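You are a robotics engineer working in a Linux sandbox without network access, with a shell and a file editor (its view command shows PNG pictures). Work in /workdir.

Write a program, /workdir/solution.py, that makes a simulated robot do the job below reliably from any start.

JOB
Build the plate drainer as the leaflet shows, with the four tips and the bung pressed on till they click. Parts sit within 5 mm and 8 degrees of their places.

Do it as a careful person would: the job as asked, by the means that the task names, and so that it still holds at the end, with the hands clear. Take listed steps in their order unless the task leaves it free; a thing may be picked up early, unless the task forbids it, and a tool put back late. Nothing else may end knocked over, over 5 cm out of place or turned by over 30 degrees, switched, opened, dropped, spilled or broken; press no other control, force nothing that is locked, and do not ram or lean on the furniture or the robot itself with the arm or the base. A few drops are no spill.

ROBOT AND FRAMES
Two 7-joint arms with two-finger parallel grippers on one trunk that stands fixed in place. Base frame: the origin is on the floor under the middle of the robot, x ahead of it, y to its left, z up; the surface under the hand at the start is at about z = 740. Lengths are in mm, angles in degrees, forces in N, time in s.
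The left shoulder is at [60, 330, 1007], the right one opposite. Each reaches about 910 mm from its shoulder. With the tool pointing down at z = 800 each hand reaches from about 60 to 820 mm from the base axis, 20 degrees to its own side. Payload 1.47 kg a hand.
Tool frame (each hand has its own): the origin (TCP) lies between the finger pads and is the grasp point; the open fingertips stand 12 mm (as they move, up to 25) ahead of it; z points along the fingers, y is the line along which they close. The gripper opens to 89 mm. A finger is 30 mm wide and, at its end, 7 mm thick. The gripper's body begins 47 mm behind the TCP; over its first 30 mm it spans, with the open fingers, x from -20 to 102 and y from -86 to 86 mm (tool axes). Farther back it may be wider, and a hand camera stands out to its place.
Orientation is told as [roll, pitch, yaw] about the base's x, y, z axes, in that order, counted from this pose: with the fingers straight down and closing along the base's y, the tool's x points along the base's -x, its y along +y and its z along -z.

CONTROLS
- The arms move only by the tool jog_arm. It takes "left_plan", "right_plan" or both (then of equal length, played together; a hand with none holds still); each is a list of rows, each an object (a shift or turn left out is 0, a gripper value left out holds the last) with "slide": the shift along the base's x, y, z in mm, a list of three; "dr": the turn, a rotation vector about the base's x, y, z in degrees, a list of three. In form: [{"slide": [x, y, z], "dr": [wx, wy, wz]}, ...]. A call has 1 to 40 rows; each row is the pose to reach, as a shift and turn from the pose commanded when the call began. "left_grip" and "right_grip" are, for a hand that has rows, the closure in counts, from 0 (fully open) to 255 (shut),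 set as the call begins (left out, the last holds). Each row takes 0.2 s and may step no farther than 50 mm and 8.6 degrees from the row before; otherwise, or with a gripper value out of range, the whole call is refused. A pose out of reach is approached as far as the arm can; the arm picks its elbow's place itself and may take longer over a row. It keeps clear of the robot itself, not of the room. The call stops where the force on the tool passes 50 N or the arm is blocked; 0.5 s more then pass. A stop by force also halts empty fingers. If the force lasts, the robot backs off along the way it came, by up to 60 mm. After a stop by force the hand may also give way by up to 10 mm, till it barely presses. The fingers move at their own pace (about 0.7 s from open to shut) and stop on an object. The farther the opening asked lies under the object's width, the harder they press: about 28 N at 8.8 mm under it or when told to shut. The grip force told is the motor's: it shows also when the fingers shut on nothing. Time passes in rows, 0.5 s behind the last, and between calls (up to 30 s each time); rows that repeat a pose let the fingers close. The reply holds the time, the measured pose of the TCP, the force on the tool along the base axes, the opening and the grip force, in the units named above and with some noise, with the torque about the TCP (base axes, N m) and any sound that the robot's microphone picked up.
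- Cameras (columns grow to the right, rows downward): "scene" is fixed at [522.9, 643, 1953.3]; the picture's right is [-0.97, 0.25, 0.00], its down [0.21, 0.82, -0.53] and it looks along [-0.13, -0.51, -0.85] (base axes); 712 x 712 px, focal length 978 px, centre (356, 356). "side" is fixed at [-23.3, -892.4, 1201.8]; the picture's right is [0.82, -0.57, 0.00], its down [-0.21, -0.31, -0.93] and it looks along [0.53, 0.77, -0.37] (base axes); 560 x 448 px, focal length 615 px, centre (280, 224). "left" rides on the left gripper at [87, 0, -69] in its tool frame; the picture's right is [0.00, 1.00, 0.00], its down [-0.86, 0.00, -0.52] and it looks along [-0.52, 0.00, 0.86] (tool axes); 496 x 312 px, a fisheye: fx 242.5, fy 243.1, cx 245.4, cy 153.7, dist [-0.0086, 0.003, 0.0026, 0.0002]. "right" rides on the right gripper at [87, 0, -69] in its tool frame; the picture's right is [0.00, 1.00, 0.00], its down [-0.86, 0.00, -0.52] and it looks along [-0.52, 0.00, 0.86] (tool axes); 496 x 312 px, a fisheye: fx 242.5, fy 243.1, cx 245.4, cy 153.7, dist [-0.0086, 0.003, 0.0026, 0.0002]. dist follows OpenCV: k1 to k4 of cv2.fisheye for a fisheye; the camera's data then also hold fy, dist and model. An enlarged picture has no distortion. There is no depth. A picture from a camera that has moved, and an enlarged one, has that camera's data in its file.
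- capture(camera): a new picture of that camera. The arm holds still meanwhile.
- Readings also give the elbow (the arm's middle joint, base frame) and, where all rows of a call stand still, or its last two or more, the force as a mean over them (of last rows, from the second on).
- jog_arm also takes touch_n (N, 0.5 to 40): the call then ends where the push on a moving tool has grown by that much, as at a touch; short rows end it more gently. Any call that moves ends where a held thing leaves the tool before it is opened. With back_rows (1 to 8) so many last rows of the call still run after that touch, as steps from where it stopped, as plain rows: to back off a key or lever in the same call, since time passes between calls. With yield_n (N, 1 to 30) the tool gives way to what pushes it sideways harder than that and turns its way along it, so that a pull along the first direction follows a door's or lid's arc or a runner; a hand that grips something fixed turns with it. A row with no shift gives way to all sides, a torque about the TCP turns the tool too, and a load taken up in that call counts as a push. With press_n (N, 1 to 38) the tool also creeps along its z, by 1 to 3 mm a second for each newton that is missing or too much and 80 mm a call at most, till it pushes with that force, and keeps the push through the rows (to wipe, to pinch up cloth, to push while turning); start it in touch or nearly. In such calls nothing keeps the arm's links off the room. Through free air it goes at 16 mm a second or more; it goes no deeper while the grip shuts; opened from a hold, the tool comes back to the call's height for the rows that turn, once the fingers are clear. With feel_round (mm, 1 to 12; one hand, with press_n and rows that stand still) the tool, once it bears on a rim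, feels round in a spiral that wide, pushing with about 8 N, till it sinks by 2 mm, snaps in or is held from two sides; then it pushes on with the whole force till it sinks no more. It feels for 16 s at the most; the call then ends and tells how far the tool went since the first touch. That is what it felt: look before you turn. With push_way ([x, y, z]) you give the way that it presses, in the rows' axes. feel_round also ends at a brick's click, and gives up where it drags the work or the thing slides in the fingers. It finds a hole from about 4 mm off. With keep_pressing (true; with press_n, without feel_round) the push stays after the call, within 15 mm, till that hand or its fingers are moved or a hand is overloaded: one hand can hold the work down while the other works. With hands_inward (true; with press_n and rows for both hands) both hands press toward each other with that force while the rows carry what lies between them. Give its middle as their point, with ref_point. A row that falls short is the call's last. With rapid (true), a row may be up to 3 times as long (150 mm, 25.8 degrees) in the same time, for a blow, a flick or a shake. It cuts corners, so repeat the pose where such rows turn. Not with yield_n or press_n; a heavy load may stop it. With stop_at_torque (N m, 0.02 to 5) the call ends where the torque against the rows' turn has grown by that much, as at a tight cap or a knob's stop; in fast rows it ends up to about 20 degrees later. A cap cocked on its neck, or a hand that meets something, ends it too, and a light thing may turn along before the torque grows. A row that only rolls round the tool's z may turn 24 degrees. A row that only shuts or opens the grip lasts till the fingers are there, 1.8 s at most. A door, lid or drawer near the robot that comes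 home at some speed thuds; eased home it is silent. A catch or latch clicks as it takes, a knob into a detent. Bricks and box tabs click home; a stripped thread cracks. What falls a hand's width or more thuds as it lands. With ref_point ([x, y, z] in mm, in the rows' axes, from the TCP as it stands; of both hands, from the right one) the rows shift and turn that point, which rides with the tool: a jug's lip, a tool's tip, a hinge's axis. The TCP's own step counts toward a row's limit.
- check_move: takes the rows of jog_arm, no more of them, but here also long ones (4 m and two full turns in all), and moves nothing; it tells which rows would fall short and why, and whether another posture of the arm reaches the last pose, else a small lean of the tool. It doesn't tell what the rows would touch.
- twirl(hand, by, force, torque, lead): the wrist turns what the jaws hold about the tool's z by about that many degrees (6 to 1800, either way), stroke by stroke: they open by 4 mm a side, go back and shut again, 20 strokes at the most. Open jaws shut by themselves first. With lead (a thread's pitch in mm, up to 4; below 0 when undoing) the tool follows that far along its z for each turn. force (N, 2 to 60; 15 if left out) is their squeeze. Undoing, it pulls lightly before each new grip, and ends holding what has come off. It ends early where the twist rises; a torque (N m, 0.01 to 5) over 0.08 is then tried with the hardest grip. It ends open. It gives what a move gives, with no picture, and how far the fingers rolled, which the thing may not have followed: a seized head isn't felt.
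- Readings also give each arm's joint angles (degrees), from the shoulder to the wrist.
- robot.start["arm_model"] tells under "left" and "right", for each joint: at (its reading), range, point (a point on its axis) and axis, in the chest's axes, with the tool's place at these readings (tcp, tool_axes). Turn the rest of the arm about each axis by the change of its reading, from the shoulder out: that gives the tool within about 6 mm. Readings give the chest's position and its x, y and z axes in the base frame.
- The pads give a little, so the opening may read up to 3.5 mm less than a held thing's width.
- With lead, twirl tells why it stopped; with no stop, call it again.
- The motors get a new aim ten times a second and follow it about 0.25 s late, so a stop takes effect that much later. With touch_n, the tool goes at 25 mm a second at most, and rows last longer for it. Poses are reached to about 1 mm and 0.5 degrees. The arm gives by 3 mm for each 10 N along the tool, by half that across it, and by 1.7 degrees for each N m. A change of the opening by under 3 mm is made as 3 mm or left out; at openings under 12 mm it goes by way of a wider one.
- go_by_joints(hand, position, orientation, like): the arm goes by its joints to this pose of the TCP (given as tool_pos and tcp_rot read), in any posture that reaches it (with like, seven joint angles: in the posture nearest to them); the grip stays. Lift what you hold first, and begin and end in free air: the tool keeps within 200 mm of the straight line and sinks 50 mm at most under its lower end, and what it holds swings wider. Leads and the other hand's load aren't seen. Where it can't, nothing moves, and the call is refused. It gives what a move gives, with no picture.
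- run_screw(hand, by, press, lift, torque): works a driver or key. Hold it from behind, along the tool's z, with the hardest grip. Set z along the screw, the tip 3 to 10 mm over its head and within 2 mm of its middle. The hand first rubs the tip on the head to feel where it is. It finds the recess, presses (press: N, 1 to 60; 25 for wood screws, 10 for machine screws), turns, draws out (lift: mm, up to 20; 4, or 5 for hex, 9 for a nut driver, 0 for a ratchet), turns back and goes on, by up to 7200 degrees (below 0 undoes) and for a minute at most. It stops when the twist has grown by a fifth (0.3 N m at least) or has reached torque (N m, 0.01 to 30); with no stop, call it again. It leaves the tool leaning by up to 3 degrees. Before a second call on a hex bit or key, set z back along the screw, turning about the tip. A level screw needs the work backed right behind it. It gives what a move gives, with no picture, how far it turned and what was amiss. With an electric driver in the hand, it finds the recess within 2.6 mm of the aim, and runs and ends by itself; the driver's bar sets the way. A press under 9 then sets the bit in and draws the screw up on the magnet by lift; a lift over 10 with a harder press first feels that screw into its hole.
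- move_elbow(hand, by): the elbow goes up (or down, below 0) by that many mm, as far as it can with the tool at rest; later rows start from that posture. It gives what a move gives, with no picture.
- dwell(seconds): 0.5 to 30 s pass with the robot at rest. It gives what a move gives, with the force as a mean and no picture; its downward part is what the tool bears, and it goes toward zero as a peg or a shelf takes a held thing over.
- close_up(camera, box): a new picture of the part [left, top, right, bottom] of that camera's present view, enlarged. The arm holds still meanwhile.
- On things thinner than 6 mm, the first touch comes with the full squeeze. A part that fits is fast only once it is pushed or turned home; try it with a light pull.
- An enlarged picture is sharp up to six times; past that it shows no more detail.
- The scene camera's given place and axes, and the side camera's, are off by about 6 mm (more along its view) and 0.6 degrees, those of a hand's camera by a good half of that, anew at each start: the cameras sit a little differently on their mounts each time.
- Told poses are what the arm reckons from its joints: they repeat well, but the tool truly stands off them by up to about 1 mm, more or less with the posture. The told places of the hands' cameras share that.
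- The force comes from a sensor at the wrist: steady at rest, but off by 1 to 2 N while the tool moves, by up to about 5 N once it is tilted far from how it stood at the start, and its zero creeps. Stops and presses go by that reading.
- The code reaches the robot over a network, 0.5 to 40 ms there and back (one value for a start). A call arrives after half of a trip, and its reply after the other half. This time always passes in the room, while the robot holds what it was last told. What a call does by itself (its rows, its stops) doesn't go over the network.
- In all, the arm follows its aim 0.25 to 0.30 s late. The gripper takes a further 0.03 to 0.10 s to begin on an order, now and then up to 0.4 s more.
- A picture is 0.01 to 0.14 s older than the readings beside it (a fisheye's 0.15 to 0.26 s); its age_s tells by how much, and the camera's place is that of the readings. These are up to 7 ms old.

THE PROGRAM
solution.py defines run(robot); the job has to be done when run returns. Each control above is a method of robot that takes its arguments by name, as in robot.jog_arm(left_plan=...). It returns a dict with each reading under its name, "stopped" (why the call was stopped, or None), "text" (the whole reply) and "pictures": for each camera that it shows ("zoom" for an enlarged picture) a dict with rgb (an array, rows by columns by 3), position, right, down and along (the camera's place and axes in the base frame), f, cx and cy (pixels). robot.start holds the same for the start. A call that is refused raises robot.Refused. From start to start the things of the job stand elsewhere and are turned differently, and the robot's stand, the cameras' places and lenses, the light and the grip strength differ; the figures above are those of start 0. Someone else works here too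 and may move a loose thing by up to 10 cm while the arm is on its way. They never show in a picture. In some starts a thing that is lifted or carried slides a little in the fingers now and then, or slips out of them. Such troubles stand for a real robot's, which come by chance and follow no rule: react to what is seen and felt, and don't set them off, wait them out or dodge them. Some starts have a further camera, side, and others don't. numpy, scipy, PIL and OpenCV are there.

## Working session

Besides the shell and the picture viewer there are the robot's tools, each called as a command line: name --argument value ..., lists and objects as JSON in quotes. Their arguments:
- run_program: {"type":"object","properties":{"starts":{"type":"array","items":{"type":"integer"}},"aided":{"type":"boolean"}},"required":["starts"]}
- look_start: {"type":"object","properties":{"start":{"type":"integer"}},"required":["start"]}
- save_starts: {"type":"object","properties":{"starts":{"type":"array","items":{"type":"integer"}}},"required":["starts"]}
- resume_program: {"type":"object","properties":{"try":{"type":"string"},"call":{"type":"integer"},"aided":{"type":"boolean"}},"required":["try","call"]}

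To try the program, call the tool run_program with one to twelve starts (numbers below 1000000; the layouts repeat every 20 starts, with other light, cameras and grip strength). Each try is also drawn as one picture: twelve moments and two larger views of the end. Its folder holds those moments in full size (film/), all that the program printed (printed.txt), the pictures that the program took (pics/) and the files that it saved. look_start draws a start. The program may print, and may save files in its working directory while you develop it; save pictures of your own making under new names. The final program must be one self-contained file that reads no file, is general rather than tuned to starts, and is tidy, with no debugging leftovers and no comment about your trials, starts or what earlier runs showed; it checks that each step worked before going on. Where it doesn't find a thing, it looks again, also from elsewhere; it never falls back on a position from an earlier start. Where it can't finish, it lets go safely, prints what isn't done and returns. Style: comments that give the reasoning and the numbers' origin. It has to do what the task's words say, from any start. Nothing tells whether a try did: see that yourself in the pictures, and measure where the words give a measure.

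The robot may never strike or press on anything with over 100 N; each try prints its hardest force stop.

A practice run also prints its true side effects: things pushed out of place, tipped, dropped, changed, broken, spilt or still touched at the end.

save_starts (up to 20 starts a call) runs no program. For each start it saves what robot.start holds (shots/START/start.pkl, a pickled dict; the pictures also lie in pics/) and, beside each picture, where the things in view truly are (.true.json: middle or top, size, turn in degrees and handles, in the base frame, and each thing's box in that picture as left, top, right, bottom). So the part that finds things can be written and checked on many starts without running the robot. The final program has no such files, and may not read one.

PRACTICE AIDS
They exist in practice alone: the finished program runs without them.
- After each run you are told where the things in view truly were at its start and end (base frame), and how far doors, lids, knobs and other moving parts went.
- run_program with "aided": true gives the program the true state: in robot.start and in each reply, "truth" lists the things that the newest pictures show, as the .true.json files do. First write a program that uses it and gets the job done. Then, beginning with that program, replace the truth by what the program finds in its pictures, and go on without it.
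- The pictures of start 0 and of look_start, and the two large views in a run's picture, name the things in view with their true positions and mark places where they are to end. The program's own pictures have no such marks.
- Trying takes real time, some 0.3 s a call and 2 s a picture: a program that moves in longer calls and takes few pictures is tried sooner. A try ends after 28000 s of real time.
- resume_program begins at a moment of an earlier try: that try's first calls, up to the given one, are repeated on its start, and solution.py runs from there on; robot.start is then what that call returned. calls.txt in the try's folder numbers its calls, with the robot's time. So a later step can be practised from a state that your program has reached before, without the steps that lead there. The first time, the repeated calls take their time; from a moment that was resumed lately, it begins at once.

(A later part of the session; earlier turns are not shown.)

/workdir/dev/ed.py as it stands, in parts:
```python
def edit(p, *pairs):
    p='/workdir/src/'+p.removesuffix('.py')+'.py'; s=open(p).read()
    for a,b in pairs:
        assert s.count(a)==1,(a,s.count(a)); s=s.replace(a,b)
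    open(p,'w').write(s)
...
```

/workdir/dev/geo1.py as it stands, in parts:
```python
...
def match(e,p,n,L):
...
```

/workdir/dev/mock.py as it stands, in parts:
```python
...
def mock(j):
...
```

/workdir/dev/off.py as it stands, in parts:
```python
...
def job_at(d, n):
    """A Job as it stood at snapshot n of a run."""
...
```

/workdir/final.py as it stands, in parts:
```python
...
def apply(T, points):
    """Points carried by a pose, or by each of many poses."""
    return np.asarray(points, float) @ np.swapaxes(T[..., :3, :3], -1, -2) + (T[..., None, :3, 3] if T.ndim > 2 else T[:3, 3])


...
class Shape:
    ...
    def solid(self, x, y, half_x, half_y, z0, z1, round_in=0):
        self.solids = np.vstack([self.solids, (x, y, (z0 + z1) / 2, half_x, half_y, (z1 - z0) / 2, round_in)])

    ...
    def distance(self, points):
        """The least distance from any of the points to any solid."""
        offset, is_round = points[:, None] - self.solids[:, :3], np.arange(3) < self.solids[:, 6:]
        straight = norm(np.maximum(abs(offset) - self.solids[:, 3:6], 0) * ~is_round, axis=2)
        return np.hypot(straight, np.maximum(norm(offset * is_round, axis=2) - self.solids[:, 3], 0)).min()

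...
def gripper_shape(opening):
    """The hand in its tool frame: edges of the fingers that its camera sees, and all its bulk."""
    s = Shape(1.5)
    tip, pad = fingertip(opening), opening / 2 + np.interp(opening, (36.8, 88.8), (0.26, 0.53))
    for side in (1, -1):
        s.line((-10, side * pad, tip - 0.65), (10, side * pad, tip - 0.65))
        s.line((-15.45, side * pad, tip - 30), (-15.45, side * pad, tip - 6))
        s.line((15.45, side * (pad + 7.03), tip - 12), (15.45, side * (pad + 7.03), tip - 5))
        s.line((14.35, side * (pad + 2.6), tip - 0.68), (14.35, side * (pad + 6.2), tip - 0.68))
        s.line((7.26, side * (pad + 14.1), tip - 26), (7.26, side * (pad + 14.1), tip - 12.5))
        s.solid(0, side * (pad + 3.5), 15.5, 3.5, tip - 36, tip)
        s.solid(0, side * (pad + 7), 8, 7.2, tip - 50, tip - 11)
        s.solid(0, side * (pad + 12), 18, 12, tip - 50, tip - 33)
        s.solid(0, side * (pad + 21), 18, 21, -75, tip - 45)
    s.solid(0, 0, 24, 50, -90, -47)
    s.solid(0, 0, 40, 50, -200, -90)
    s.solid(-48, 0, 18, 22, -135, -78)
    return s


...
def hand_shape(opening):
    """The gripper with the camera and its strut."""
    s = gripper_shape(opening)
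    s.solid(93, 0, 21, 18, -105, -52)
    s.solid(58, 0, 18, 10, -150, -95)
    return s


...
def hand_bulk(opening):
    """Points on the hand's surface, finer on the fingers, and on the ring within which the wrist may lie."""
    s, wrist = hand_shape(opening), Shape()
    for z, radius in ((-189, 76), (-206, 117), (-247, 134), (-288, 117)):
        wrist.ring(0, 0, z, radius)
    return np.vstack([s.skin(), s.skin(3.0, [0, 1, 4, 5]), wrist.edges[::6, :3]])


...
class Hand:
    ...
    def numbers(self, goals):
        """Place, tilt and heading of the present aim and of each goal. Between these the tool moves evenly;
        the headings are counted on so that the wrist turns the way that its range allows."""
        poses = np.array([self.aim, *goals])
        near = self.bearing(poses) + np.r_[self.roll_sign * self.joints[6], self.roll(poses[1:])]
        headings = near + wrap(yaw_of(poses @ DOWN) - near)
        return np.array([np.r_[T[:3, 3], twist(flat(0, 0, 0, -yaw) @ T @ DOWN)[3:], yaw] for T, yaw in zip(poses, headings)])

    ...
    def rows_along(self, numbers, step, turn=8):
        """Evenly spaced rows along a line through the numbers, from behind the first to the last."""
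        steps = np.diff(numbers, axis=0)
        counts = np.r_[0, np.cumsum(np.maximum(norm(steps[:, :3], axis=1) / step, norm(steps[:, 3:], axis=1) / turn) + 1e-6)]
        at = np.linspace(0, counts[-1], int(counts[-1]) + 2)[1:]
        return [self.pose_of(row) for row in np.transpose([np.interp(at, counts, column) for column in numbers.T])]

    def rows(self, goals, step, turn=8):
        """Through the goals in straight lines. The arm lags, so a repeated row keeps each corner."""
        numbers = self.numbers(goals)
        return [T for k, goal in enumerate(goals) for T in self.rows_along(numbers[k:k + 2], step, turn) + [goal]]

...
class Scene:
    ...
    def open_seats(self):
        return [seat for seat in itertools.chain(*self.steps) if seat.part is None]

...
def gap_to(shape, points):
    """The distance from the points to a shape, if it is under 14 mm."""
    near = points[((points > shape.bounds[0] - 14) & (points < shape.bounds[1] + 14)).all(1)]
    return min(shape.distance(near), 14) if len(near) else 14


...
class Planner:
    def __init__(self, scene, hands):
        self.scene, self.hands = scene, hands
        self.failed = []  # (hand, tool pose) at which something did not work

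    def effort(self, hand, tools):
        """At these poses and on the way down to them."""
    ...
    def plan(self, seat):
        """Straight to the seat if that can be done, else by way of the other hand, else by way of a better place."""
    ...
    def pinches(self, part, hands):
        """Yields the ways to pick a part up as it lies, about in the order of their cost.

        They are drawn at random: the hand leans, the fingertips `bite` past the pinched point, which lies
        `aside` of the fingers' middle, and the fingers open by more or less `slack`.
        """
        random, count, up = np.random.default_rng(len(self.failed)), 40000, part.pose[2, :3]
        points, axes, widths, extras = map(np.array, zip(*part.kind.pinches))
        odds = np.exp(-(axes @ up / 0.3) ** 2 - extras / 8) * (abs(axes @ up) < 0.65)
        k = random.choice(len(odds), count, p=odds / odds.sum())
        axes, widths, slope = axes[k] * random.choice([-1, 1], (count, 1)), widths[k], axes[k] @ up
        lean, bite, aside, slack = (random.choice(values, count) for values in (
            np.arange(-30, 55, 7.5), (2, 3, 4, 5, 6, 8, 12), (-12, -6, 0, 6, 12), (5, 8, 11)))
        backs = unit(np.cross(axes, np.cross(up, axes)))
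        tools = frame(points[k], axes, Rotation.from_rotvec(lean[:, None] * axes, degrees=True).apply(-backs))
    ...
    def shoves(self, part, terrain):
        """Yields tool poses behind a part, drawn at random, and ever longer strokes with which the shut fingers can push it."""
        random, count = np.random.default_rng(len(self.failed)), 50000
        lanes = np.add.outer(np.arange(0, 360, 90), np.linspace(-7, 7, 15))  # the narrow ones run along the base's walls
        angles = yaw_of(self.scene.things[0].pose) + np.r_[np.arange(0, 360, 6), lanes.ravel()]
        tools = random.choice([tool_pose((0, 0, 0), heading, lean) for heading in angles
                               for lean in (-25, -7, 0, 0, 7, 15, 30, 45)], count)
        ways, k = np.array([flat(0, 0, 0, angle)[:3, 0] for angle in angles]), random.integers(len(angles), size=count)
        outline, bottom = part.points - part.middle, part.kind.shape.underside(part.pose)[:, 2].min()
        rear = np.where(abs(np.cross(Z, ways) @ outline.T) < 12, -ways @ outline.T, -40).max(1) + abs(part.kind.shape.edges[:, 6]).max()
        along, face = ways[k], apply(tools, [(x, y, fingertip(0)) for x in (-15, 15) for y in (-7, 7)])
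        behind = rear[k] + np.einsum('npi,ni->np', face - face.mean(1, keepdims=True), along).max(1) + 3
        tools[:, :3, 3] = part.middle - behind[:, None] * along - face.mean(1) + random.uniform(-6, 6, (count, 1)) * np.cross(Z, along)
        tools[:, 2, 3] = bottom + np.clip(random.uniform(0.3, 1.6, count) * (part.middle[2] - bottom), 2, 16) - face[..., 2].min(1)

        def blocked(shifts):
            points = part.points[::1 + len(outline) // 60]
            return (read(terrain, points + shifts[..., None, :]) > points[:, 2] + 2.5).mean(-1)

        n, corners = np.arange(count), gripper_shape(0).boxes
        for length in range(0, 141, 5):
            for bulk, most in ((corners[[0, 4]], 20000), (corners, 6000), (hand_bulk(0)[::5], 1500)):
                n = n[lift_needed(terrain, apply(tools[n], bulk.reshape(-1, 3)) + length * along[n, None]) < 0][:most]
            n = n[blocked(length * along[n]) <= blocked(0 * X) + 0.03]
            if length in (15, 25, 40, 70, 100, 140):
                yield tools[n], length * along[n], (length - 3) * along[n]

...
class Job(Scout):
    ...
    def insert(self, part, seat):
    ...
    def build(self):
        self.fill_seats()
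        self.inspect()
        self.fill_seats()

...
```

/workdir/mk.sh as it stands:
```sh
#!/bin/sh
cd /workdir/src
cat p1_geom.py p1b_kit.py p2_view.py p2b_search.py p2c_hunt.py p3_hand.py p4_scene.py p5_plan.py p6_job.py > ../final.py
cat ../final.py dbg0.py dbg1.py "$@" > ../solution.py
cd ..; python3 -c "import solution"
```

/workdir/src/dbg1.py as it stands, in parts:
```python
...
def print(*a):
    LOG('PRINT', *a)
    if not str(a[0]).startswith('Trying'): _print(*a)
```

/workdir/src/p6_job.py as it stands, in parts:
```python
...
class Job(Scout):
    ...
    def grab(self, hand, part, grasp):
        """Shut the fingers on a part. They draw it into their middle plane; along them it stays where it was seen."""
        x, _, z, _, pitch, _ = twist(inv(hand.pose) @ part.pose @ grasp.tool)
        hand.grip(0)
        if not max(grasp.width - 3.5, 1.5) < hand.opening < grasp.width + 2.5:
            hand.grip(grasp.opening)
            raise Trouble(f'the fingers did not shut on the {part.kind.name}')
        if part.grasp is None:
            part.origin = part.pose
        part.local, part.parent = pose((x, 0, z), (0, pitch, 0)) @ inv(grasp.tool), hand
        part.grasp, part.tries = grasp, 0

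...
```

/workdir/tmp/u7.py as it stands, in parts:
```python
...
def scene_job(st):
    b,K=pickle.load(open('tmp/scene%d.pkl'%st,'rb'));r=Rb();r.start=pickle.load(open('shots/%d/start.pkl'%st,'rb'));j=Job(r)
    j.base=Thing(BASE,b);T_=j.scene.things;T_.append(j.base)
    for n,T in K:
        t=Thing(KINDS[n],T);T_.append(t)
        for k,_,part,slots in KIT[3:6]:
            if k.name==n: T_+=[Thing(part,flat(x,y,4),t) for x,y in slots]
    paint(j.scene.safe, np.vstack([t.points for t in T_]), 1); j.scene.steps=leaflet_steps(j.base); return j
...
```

```bash
cd /workdir; cat > tmp/m7.py <<'EOF'
import sys; sys.path.insert(0, "/workdir"); from dev.off import *
for d in sorted(glob.glob('runs/037_start*'))+['runs/036_start75']:
    V=pk(d,'views'); S=pk(d,'snaps'); snap=view=None; mode=''; out=False
    for line in open(d+'/log.txt'):
        if m:=re.match(r'\s+snap (\d+)',line): snap=int(m[1]); out=False
        if m:=re.match(r'\s+look v(\d+)',line): view=int(m[1])
        if line.startswith('=='): mode=line[3:].split(' t=')[0]; out|='take_out' in line
        m=re.match(r'\s+([lr]) t([\d.]+) n\d+ (\[.*?\]) .* F (\[.*?\]) op ([\d.]+)',line)
        if m and mode in('pick tip','shove tip') and 'touch_n' in line and any(t['fallen'] and t['kind']=='tip' and t['pose'][2,3]<770 for t in S[snap]['things']):
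            F=np.array(eval(m[4])); 
            if 'stopped' not in line and norm(F)<5: continue
            T=V[view]['tool'].copy(); T[:3,3]=eval(m[3]); op=round(float(m[5])); pts=apply(T,hand_bulk(op)); rows=[]
            tip=[t for t in S[snap]['things'] if t['fallen'] and t['kind']=='tip'][0]
            for t in S[snap]['things']:
                sh=KINDS[t['kind']].shape; g=gap_to(sh,apply(inv(t['pose']),pts))
                if g<9 and t is not tip:
                    near=min(pts,key=lambda p:sh.distance(apply(inv(t['pose']),p[None]))) if False else None
                    own=apply(inv(T)@t['pose'],sh.edges[:,:3]); hs=hand_shape(op); q=own[np.argmin([hs.distance(p[None]) for p in own[::3]])*3]
                    rows.append('%s %.1f at %s'%(t['kind'],g,np.round(q).astype(int).tolist()))
            print(d[-2:],m[2],mode,'OUT' if out else '','op',op,'z',round(T[2,3]),'Ftool',np.round(T[:3,:3].T@F,1),rows)
EOF
python3 tmp/m7.py | cut -c1-260
```

```text
75 614.6 shove tip  op 0 z 814 Ftool [ 0.1  0.2 -0.3] ['prong 5.3 at [-29, -25, -47]', 'prong 4.2 at [28, -14, -47]']
75 666.7 shove tip  op 0 z 805 Ftool [ 0.7  0.4 -0.7] ['prong 5.1 at [-29, -20, -46]', 'prong 1.4 at [26, -22, -46]']
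75 748.2 pick tip OUT op 28 z 777 Ftool [ 0.6  0.8 -0. ] ['base 3.1 at [22, 12, 11]', 'hoop 2.8 at [-3, -61, -29]', 'hoop 5.2 at [25, -58, -16]', 'prong 0.0 at [-23, 2, -59]']
75 1051.2 pick tip OUT op 22 z 790 Ftool [ 0.5  0.3 -0. ] ['base 6.5 at [-22, 10, 19]', 'hoop 1.9 at [-1, -57, -23]', 'hoop 8.1 at [29, -53, -19]', 'prong 0.0 at [-21, 6, -53]']
75 1255.6 pick tip OUT op 26 z 786 Ftool [ 0.4  1.2 -0.7] ['base 7.4 at [24, 14, 22]', 'hoop 1.7 at [-2, -59, -25]', 'hoop 6.6 at [27, -56, -21]', 'prong 0.0 at [-23, 4, -48]']
75 1352.6 pick tip OUT op 23 z 784 Ftool [ 0.5  0.2 -0.1] ['base 7.1 at [-21, 8, 14]', 'hoop 3.4 at [0, -59, -27]', 'hoop 8.1 at [28, -55, -17]', 'prong 0.0 at [-22, 4, -50]']
85 677.8 shove tip  op 0 z 804 Ftool [ 0.2 -0.3 -0.7] ['prong 3.8 at [-27, -21, -47]', 'prong 3.8 at [29, -28, -47]']
85 725.4 shove tip  op 0 z 804 Ftool [ 0.2  0.1 -1. ] ['prong 3.4 at [-28, -23, -47]', 'prong 3.1 at [29, -24, -47]']
85 1578.2 pick tip OUT op 25 z 774 Ftool [ 0.1 -0.1 -1.1] ['base 1.1 at [22, 15, 9]', 'hoop 2.9 at [11, -60, -20]', 'prong 5.3 at [101, 24, -63]', 'prong 0.0 at [-23, -2, -53]', 'prong 8.7 at [40, 15, -81]', 'tip 2.2 at [104, 20, -79]', 'tip 0.0 at [40, 11, -9
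88 548.6 shove tip  op 0 z 804 Ftool [ 0.1  0.2 -1. ] ['prong 1.8 at [27, -22, -46]', 'prong 4.5 at [-29, -17, -46]']
88 594.5 shove tip  op 0 z 813 Ftool [ 0.2  0.  -0.1] ['prong 4.4 at [28, -13, -47]', 'prong 5.6 at [-30, -24, -47]']
88 667.6 pick tip OUT op 28 z 790 Ftool [-0.2 -0.  -0.3] ['base 7.0 at [-21, 9, 20]', 'hoop 1.2 at [-1, -59, -21]', 'hoop 8.6 at [29, -55, -17]', 'prong 0.0 at [-20, 5, -52]']
88 766.4 pick tip OUT op 28 z 781 Ftool [-0.3  0.3 -0.2] ['base 3.0 at [20, 16, 15]', 'hoop 2.6 at [-1, -61, -24]', 'hoop 8.1 at [29, -55, -20]', 'prong 7.3 at [22, 14, 36]', 'prong 0.0 at [-24, 1, -62]']
88 855.0 pick tip OUT op 24 z 813 Ftool [ 0.3  0.4 -0.3] ['hoop 6.7 at [-8, -62, -16]', 'prong 4.6 at [28, -2, -47]', 'prong 1.9 at [-26, 21, -47]']
88 914.8 pick tip OUT op 21 z 772 Ftool [-0.3 -0.2 -0.8] ['base 0.8 at [-18, -7, 4]', 'hoop 4.5 at [7, 59, -23]', 'prong 0.0 at [-30, -3, -78]', 'prong 2.8 at [33, -17, -88]', 'prong 6.6 at [98, -25, -78]']
92 627.3 shove tip  op 0 z 814 Ftool [ 0.8 -0.7 -1.5] ['prong 6.7 at [-31, -18, -46]', 'prong 3.0 at [27, -27, -47]']
92 698.3 shove tip  op 0 z 804 Ftool [ 0.9 -0.3 -1.2] ['prong 4.4 at [-29, -17, -46]', 'prong 2.4 at [27, -24, -46]']
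92 779.0 pick tip OUT op 27 z 775 Ftool [ 0.3 -1.  -1.4] ['base 0.6 at [21, -13, 2]', 'hoop 3.2 at [-22, -61, -24]', 'prong 4.1 at [-52, 18, -74]', 'prong 0.0 at [12, -6, -54]']
92 1110.6 pick tip  op 30 z 766 Ftool [-1.2 -0.7 -0.7] ['base 2.5 at [19, -19, 11]']
92 1384.0 shove tip  op 0 z 789 Ftool [ 0.1  0.7 -2.2] ['hoop 4.4 at [-66, -22, -71]', 'hoop 4.1 at [-70, 8, -72]', 'prong 5.0 at [31, -43, -59]']
92 1438.6 shove tip  op 0 z 789 Ftool [ 0.7  0.9 -3.1] ['hoop 4.9 at [-67, -17, -71]', 'hoop 4.2 at [-64, 13, -71]', 'prong 3.1 at [29, -42, -59]']
92 1491.8 shove tip  op 0 z 788 Ftool [-0.1  0.1 -3.5] ['hoop 8.9 at [-34, -32, -43]', 'hoop 5.0 at [-66, -4, -71]', 'prong 4.4 at [30, 21, -59]', 'prong 7.9 at [34, -42, -59]']
92 1608.5 pick tip  op 28 z 804 Ftool [-0.5  0.5 -6.6] ['prong 3.4 at [27, 35, -45]', 'prong 2.6 at [27, -28, -47]']
92 1630.6 pick tip  op 25 z 805 Ftool [-0.6 -1.5 -1.6] ['prong 3.8 at [28, 33, -45]', 'prong 3.2 at [28, -30, -46]']
92 1646.9 shove tip  op 0 z 789 Ftool [-0.5 -1.4 -3.4] ['rail 8.4 at [-24, 3, 18]', 'hoop 7.0 at [-33, -47, -45]', 'hoop 5.1 at [-68, -17, -71]', 'hoop 4.8 at [-68, 13, -71]']
92 1705.1 pick tip  op 28 z 805 Ftool [-0.8  0.2 -6.8] ['prong 3.3 at [28, 23, -45]', 'prong 3.2 at [28, -40, -47]']
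93 615.0 shove tip  op 0 z 804 Ftool [0.  0.3 0.6] ['prong 4.5 at [-29, -10, -46]', 'prong 2.1 at [27, -14, -46]']
93 734.1 shove tip  op 0 z 805 Ftool [ 0.1 -0.2 -0.8] ['prong 3.0 at [27, -5, -45]']
93 1500.7 pick tip  op 25 z 814 Ftool [-0.1  1.  -0.8] ['prong 6.8 at [31, 28, -47]', 'prong 3.5 at [28, -36, -47]']
93 1518.0 pick tip  op 28 z 815 Ftool [ 0.6  0.3 -0.9] ['prong 6.3 at [30, 29, -46]', 'prong 3.6 at [28, -35, -46]']
93 1555.0 pick tip OUT op 25 z 774 Ftool [ 0.4  0.2 -0.9] ['base 0.0 at [18, -9, 2]', 'prong 0.0 at [16, -1, -54]', 'prong 6.9 at [-38, -36, -83]']
93 1779.8 pick tip OUT op 21 z 815 Ftool [-0.9 -0.3 -1. ] ['prong 0.0 at [-24, -3, -48]', 'prong 5.8 at [32, 15, -41]', 'tip 3.9 at [28, 13, -48]']
```

```bash
cd /workdir; for s in 93 85 75; do grep -B5 "TROUBLE in pick the tip is not where" runs/037_start$s/log.txt | grep "fit\|look" | cut -c1-150; echo; done; grep -B6 "fingers did not shut on the tip" runs/037_start87/log.txt | grep -v PRINT | cut -c1-200
```

```text
   look v171 left pick tip
     fit tip [171] sup 0.00 n 0 [0.0, 0.0, 0.0, 0.0, 0.0, 0.0]
   look v185 right pick tip
     fit tip [185] sup 0.00 n 0 [-1.4, -0.1, 0.3, -0.1, -0.1, -0.0]
   look v199 right pick tip
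     fit tip [199] sup 0.00 n 0 [0.0, 0.0, 0.0, 0.0, 0.0, 0.0]

   look v110 left pick tip
     fit tip [110] sup 0.93 n 90 [0.7, 0.1, -0.0, 0.0, -0.0, -0.0]
   look v111 left pick tip
     fit tip [111] sup 0.11 n 90 [-0.2, -0.2, 0.0, 0.0, -0.0, 0.0]
   look v174 left pick tip
     fit tip [174] sup 0.13 n 20 [0.1, 0.0, -0.0, -0.0, -0.0, 0.0]

   look v175 left pick tip
     fit tip [175] sup 0.00 n 0 [0.0, 0.0, 0.0, 0.0, 0.0, 0.0]
   look v207 right pick tip
     fit tip [207] sup 0.00 n 0 [0.0, 0.0, 0.0, 0.0, 0.0, 0.0]

     fit tip [130] sup 0.95 n 90 [0.3, 0.1, -0.1, -0.0, -0.0, -0.0]
   l t671.9 n3 [574.1, -31.9, 793.7] hd-0 ln0 miss [-0.4, -0.2, 0.0, -0.1, 0.1, 0.0] F [0.8, -0.3, 0.3] op 28.1 J[44, 42, -12, 86, 10, 52, 28] P[553, 0, 51, 35]  
   l t674.1 n8 [574.6, -31.8, 769.2] hd-0 ln0 miss [0.1, -0.3, 0.4, 0.3, -0.1, 0.0] F [0.9, -0.2, 0.2] op 28.1 J[44, 45, -12, 85, 11, 50, 28] P[554, 0, 49, 35] {'touch_n': 4} 
   l t675.2 n2 [574.5, -31.7, 769.2] hd-0 ln0 miss [-0.1, -0.2, 0.2, 0.2, -0.1, 0.0] F [0.4, -0.2, 0.2] op 0.0 J[44, 45, -12, 85, 11, 50, 28] P[554, 0, 49, 35]  
   l t676.6 n2 [574.5, -31.7, 769.2] hd-0 ln0 miss [-0.0, -0.1, 0.1, 0.1, -0.0, 0.0] F [0.8, -0.2, 0.0] op 28.9 J[44, 45, -12, 85, 11, 50, 28] P[554, 0, 49, 35]  
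   l t677.9 n4 [574.6, -32.4, 794.2] hd-0 ln0 miss [0.1, 0.3, -0.5, -0.2, 0.2, 0.0] F [1.0, -0.2, -0.1] op 28.9 J[44, 42, -12, 86, 10, 52, 29] P[553, 0, 51, 35]  
!! TROUBLE in pick the fingers did not shut on the tip
--
     fit tip [155] sup 0.84 n 90 [-0.2, 0.2, 0.0, 0.2, 0.0, -0.0]
   l t850.8 n3 [529.3, 147.0, 798.2] hd80 ln21 miss [0.3, 0.1, 0.1, 0.0, -0.3, 0.1] F [0.9, 0.3, 0.2] op 28.9 J[-108, -71, 100, 91, 62, 98, 63] P[521, 3, 69, 98] {'touch_n': 6} 
   l t852.7 n7 [521.1, 148.6, 777.6] hd80 ln21 miss [0.3, -0.3, -0.7, -0.1, -0.3, 0.1] F [0.9, 0.2, 0.6] op 28.9 J[-107, -72, 101, 94, 63, 96, 62] P[511, 3, 66, 97] {'touch_n': 3} 
   l t853.9 n2 [521.4, 149.1, 777.6] hd80 ln21 miss [0.7, 0.0, -0.4, -0.0, 0.2, -0.2] F [0.9, -0.1, 1.1] op 17.0 J[-107, -73, 101, 94, 63, 96, 62] P[511, 3, 66, 98]  
   l t855.0 n2 [521.5, 148.5, 777.5] hd80 ln21 miss [-0.2, 0.2, -0.2, -0.0, 0.1, -0.1] F [0.2, 0.9, 2.1] op 29.2 J[-107, -73, 101, 94, 63, 96, 62] P[512, 3, 66, 98]  
   l t856.4 n4 [529.3, 146.8, 797.7] hd80 ln21 miss [0.1, 0.4, 0.6, -0.1, 0.1, -0.1] F [0.5, 0.3, 0.2] op 29.2 J[-108, -71, 100, 91, 61, 98, 63] P[521, 3, 69, 98]  
!! TROUBLE in pick the fingers did not shut on the tip
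```

```bash
cd /workdir; sed -n '/def measure(self/,/^    def measure_on_table/p' src/p6_job.py; cat tmp/v2.py; cat > tmp/edit.py <<'EOF'
import sys; sys.path.insert(0,'dev'); from ed import *
edit('p1_geom',
('''        s.solid(0, side * (pad + 21), 18, 21, -75, tip - 45)
    s.solid(0, 0, 24, 50, -90, -47)
''','''        s.solid(0, side * (pad + link), 18, link, -75, tip - 45)
    s.solid(3, 0, 27, 50, -90, -46)
'''),
('''    for side in (1, -1):
        s.line((-10, side * pad''','''    link = np.interp(opening, (0, 89), (25, 21))  # the knuckles close in less than the pads do
    for side in (1, -1):
        s.line((-10, side * pad'''),
('''    s.solid(-48, 0, 18, 22, -135, -78)''','''    s.solid(-49, 0, 19, 22, -135, -72)'''))
edit('p3_hand',
('''        steps = np.diff(numbers, axis=0)
''','''        steps = np.diff(numbers, axis=0)
        if norm(numbers[:, 3:6], axis=1).max() > 36:
            turn *= 0.8  # where the hand leans far, changes of its tilt and heading add up to a quarter more
'''))
edit('p5_plan',
('''        self.failed = []  # (hand, tool pose) at which something did not work
''','''        self.failed = []  # (hand, tool pose) at which something did not work
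        self.random = np.random.default_rng(0)
'''),
('''random, count, up = np.random.default_rng(len(self.failed)), 40000''','''random, count, up = self.random, 40000'''),
('''random, count = np.random.default_rng(len(self.failed)), 50000''','''random, count = self.random, 50000'''))
edit('p6_job',
('''        if not max(grasp.width - 3.5, 1.5) < hand.opening < grasp.width + 2.5:''',
 '''        give = 6 if part.fallen else 3.5  # the pads give, and what is pinched askew may turn between them
        if not max(grasp.width - give, 1.5) < hand.opening < grasp.width + 2.5:'''))
EOF
python3 tmp/edit.py
```

```text
    def measure(self, thing, views, play, least, start=None):
        """Fit a thing where it should be, turning about its foot. True, and its pose is updated, if it is there."""
        T = thing.pose if start is None else start
        axes = None if thing.fallen else T
        fit = Fit(thing.kind.shape, T, views, np.array(play) * (1, 1, 1, 1, 1, thing.kind.turns == 2), axes, self.around(thing))
        there = fit.seen > 12 and fit.support > least
        if there:
            thing.put(fit.pose, thing.parent)
        return there

    def measure_on_table(self, thing, views, least):
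import sys; sys.path.insert(0,'dev')
from mock import *
st=int(sys.argv[1]); j=scene_job(st); m=mock(j); t=time.time()
im=np.clip((j.scene.terrain()-740)*1.5+40,0,255).astype(np.uint8); im=cv2.cvtColor(im,cv2.COLOR_GRAY2BGR); im[...,2]=np.clip(im[...,2]+20*j.scene.risk(),0,255); im=cv2.resize(im,None,fx=2,fy=2)
carry=j.carry
def c(part,goal):
    n=len(m.rows); loc=part.local; carry(part,goal); R=np.array([T@loc for _,T,_ in m.rows[n:]]); P=R[:,:3,3]
    cv2.polylines(im,[((P[:,:2]-GRID[0,0])/CELL*2).astype(np.int32)],False,[int(x) for x in np.random.randint(80,255,3)],1,cv2.LINE_AA)
    print(part.kind.name,len(P),'z',np.round(P[::4,2]-740).astype(int).tolist())
j.carry=c
j.build(); print(time.time()-t); cv2.imwrite('tmp/a.png',np.transpose(im,(1,0,2))[::-1,::-1])
```

```bash
cd /workdir; cat > tmp/edit.py <<'EOF'
import sys; sys.path.insert(0,'dev'); from ed import *
edit('p6_job',
('''        there = fit.seen > 12 and fit.support > least
''','''        if thing.fallen and fit.seen < 25:
            return True  # hidden from here, but it has just been seen from three sides
        there = fit.seen > 12 and fit.support > least
'''))
EOF
python3 tmp/edit.py; cat > tmp/v3.py <<'EOF'
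import sys; sys.path.insert(0,'dev')
from mock import *
for st in map(int,sys.argv[1:]):
    j=scene_job(st); m=mock(j); t=time.time(); costs=[]; plan=j.planner.plan
    def p(seat):
        r=plan(seat); costs.append('%s%d%s'%(seat.kind.name[0],r.cost,'H' if r.taker else 'S' if r.via is not None else '')); return r
    j.planner.plan=p
    try: j.build()
    except Exception as e: print('FAIL',e)
    print(st,' '.join(costs),'%.0fs'%(time.time()-t),flush=True)
EOF
(timeout 500 python3 tmp/v3.py 0 1 2 3 4 5 6 7 8 9 > tmp/o1.txt & timeout 500 python3 tmp/v3.py 10 11 12 13 14 15 16 17 18 19 > tmp/o2.txt; wait); cat tmp/o1.txt tmp/o2.txt
```

```text
0 r2 r6 h2 h4 h4 h4 h4 h3 b9 p2 p2 p2 p2 t2 t2 t2 t3 h1 d3 d3 13s
1 r1 r5 h2 h4 h4 h4 h5 h6 b15 p2 p2 p2 p1 t2 t3 t6 t6 h1 d2 d3 13s
2 r1 r4 h2 h4 h4 h4 h5 h5 b5 p3 p3 p2 p1 t2 t3 t3 t5 h5 d2 d3 12s
3 r1 r5 h2 h4 h4 h4 h4 h3 b5 p3 p2 p2 p1 t2 t2 t2 t4 h1 d3 d3 11s
10 r1 r3 h3 h4 h4 h4 h4 h3 b5 p2 p3 p3 p1 t2 t2 t4 t6 h3 d2 d3 13s
11 r2 r5 h3 h5 h5 h4 h4 h3 b5 p3 p2 p2 p1 t1 t1 t1 t3 h1 d3 d5 11s
12 r1 r5 h2 h4 h4 h4 h5 h5 b3 p5 p3 p3 p1 t2 t2 t1 t2 h1 d2 d3 11s
13 r1 r3 h2 h4 h4 h4 h4 h3 b4 p2 p3 p3 p1 t3 t3 t5 t5 h6 d2 d3 11s
Traceback (most recent call last):
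  File "/workdir/tmp/v3.py", line 4, in <module>
    j=scene_job(st); m=mock(j); t=time.time(); costs=[]; plan=j.planner.plan
  File "/workdir/tmp/u7.py", line 5, in scene_job
    b,K=pickle.load(open('tmp/scene%d.pkl'%st,'rb'));r=Rb();r.start=pickle.load(open('shots/%d/start.pkl'%st,'rb'));j=Job(r)
                    ~~~~^^^^^^^^^^^^^^^^^^^^^^^^^^^
FileNotFoundError: [Errno 2] No such file or directory: 'tmp/scene14.pkl'
Traceback (most recent call last):
  File "/workdir/tmp/v3.py", line 4, in <module>
    j=scene_job(st); m=mock(j); t=time.time(); costs=[]; plan=j.planner.plan
  File "/workdir/tmp/u7.py", line 5, in scene_job
    b,K=pickle.load(open('tmp/scene%d.pkl'%st,'rb'));r=Rb();r.start=pickle.load(open('shots/%d/start.pkl'%st,'rb'));j=Job(r)
                    ~~~~^^^^^^^^^^^^^^^^^^^^^^^^^^^
FileNotFoundError: [Errno 2] No such file or directory: 'tmp/scene4.pkl'
```

```bash
cd /workdir; cat > tmp/m8.py <<'EOF'
import sys; sys.path.insert(0, "/workdir"); from dev.off import *
for d in sorted(glob.glob('runs/%s_start*'%sys.argv[1])):
    S=pk(d,'snaps'); old={}; n=None
    for line in open(d+'/log.txt'):
        if m:=re.match(r'\s+snap (\d+)',line): n=int(m[1])
        if m:=re.match(r'\s+plan \w+ cost ([\d.]+)',line): old[n]=float(m[1])
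    out=[]
    for n,c in old.items():
        if any(t['fallen'] or t['lost'] for t in S[n]['things']): continue
        j,_=job_at(d,n); seat=j.scene.open_seats()[0]
        try: p=j.planner.plan(seat); new=p.cost
        except Trouble: new=99
        if new>c+1.5: out.append('%s %.0f>%.0f'%(seat.kind.name,c,new))
    print(d[5:],len(old),out,flush=True)
EOF
(timeout 400 python3 tmp/m8.py 036 > tmp/o1.txt & timeout 400 python3 tmp/m8.py 032 > tmp/o2.txt; wait); cat tmp/o1.txt tmp/o2.txt
```

```text
036_start75 30 []
036_start85 20 []
036_start86 21 []
036_start87 21 []
036_start88 20 []
036_start89 20 []
036_start90 21 []
036_start91 21 []
036_start92 22 []
036_start93 20 []
036_start94 21 []
036_start95 20 []
032_start59 21 []
032_start60 20 []
032_start61 20 []
032_start62 21 []
032_start65 21 []
032_start66 21 []
032_start67 21 []
032_start68 23 []
032_start69 22 []
032_start70 20 []
032_start71 21 []
032_start72 22 []
```

```bash
cd /workdir; for d in runs/037_start* runs/036_start*; do echo $d $(stat -c %y $d/v000.png | cut -c12-19) $(stat -c %y $d/log.txt | cut -c12-19) $(ls $d/v*.png | wc -l); done; ./mk.sh; df -h /workdir | tail -1
```

```text
runs/037_start75 23:16:43 00:17:52 321
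runs/037_start85 23:16:45 00:17:06 289
runs/037_start87 23:16:45 23:46:23 167
runs/037_start88 23:17:14 00:13:14 299
runs/037_start92 23:16:45 00:27:52 353
runs/037_start93 23:17:25 00:21:07 337
runs/036_start75 22:37:12 23:02:02 247
runs/036_start85 22:36:49 22:53:19 150
runs/036_start86 22:36:49 22:53:01 159
runs/036_start87 22:37:11 22:53:29 162
runs/036_start88 22:36:47 22:51:53 147
runs/036_start89 22:36:28 22:52:16 158
runs/036_start90 22:36:49 22:53:34 173
runs/036_start91 22:37:10 22:53:16 159
runs/036_start92 22:37:14 22:55:40 179
runs/036_start93 22:36:26 22:52:16 147
runs/036_start94 22:36:23 22:53:25 170
runs/036_start95 22:36:27 22:52:04 147
/dev/vda        252G   19G   64G  23% /
```

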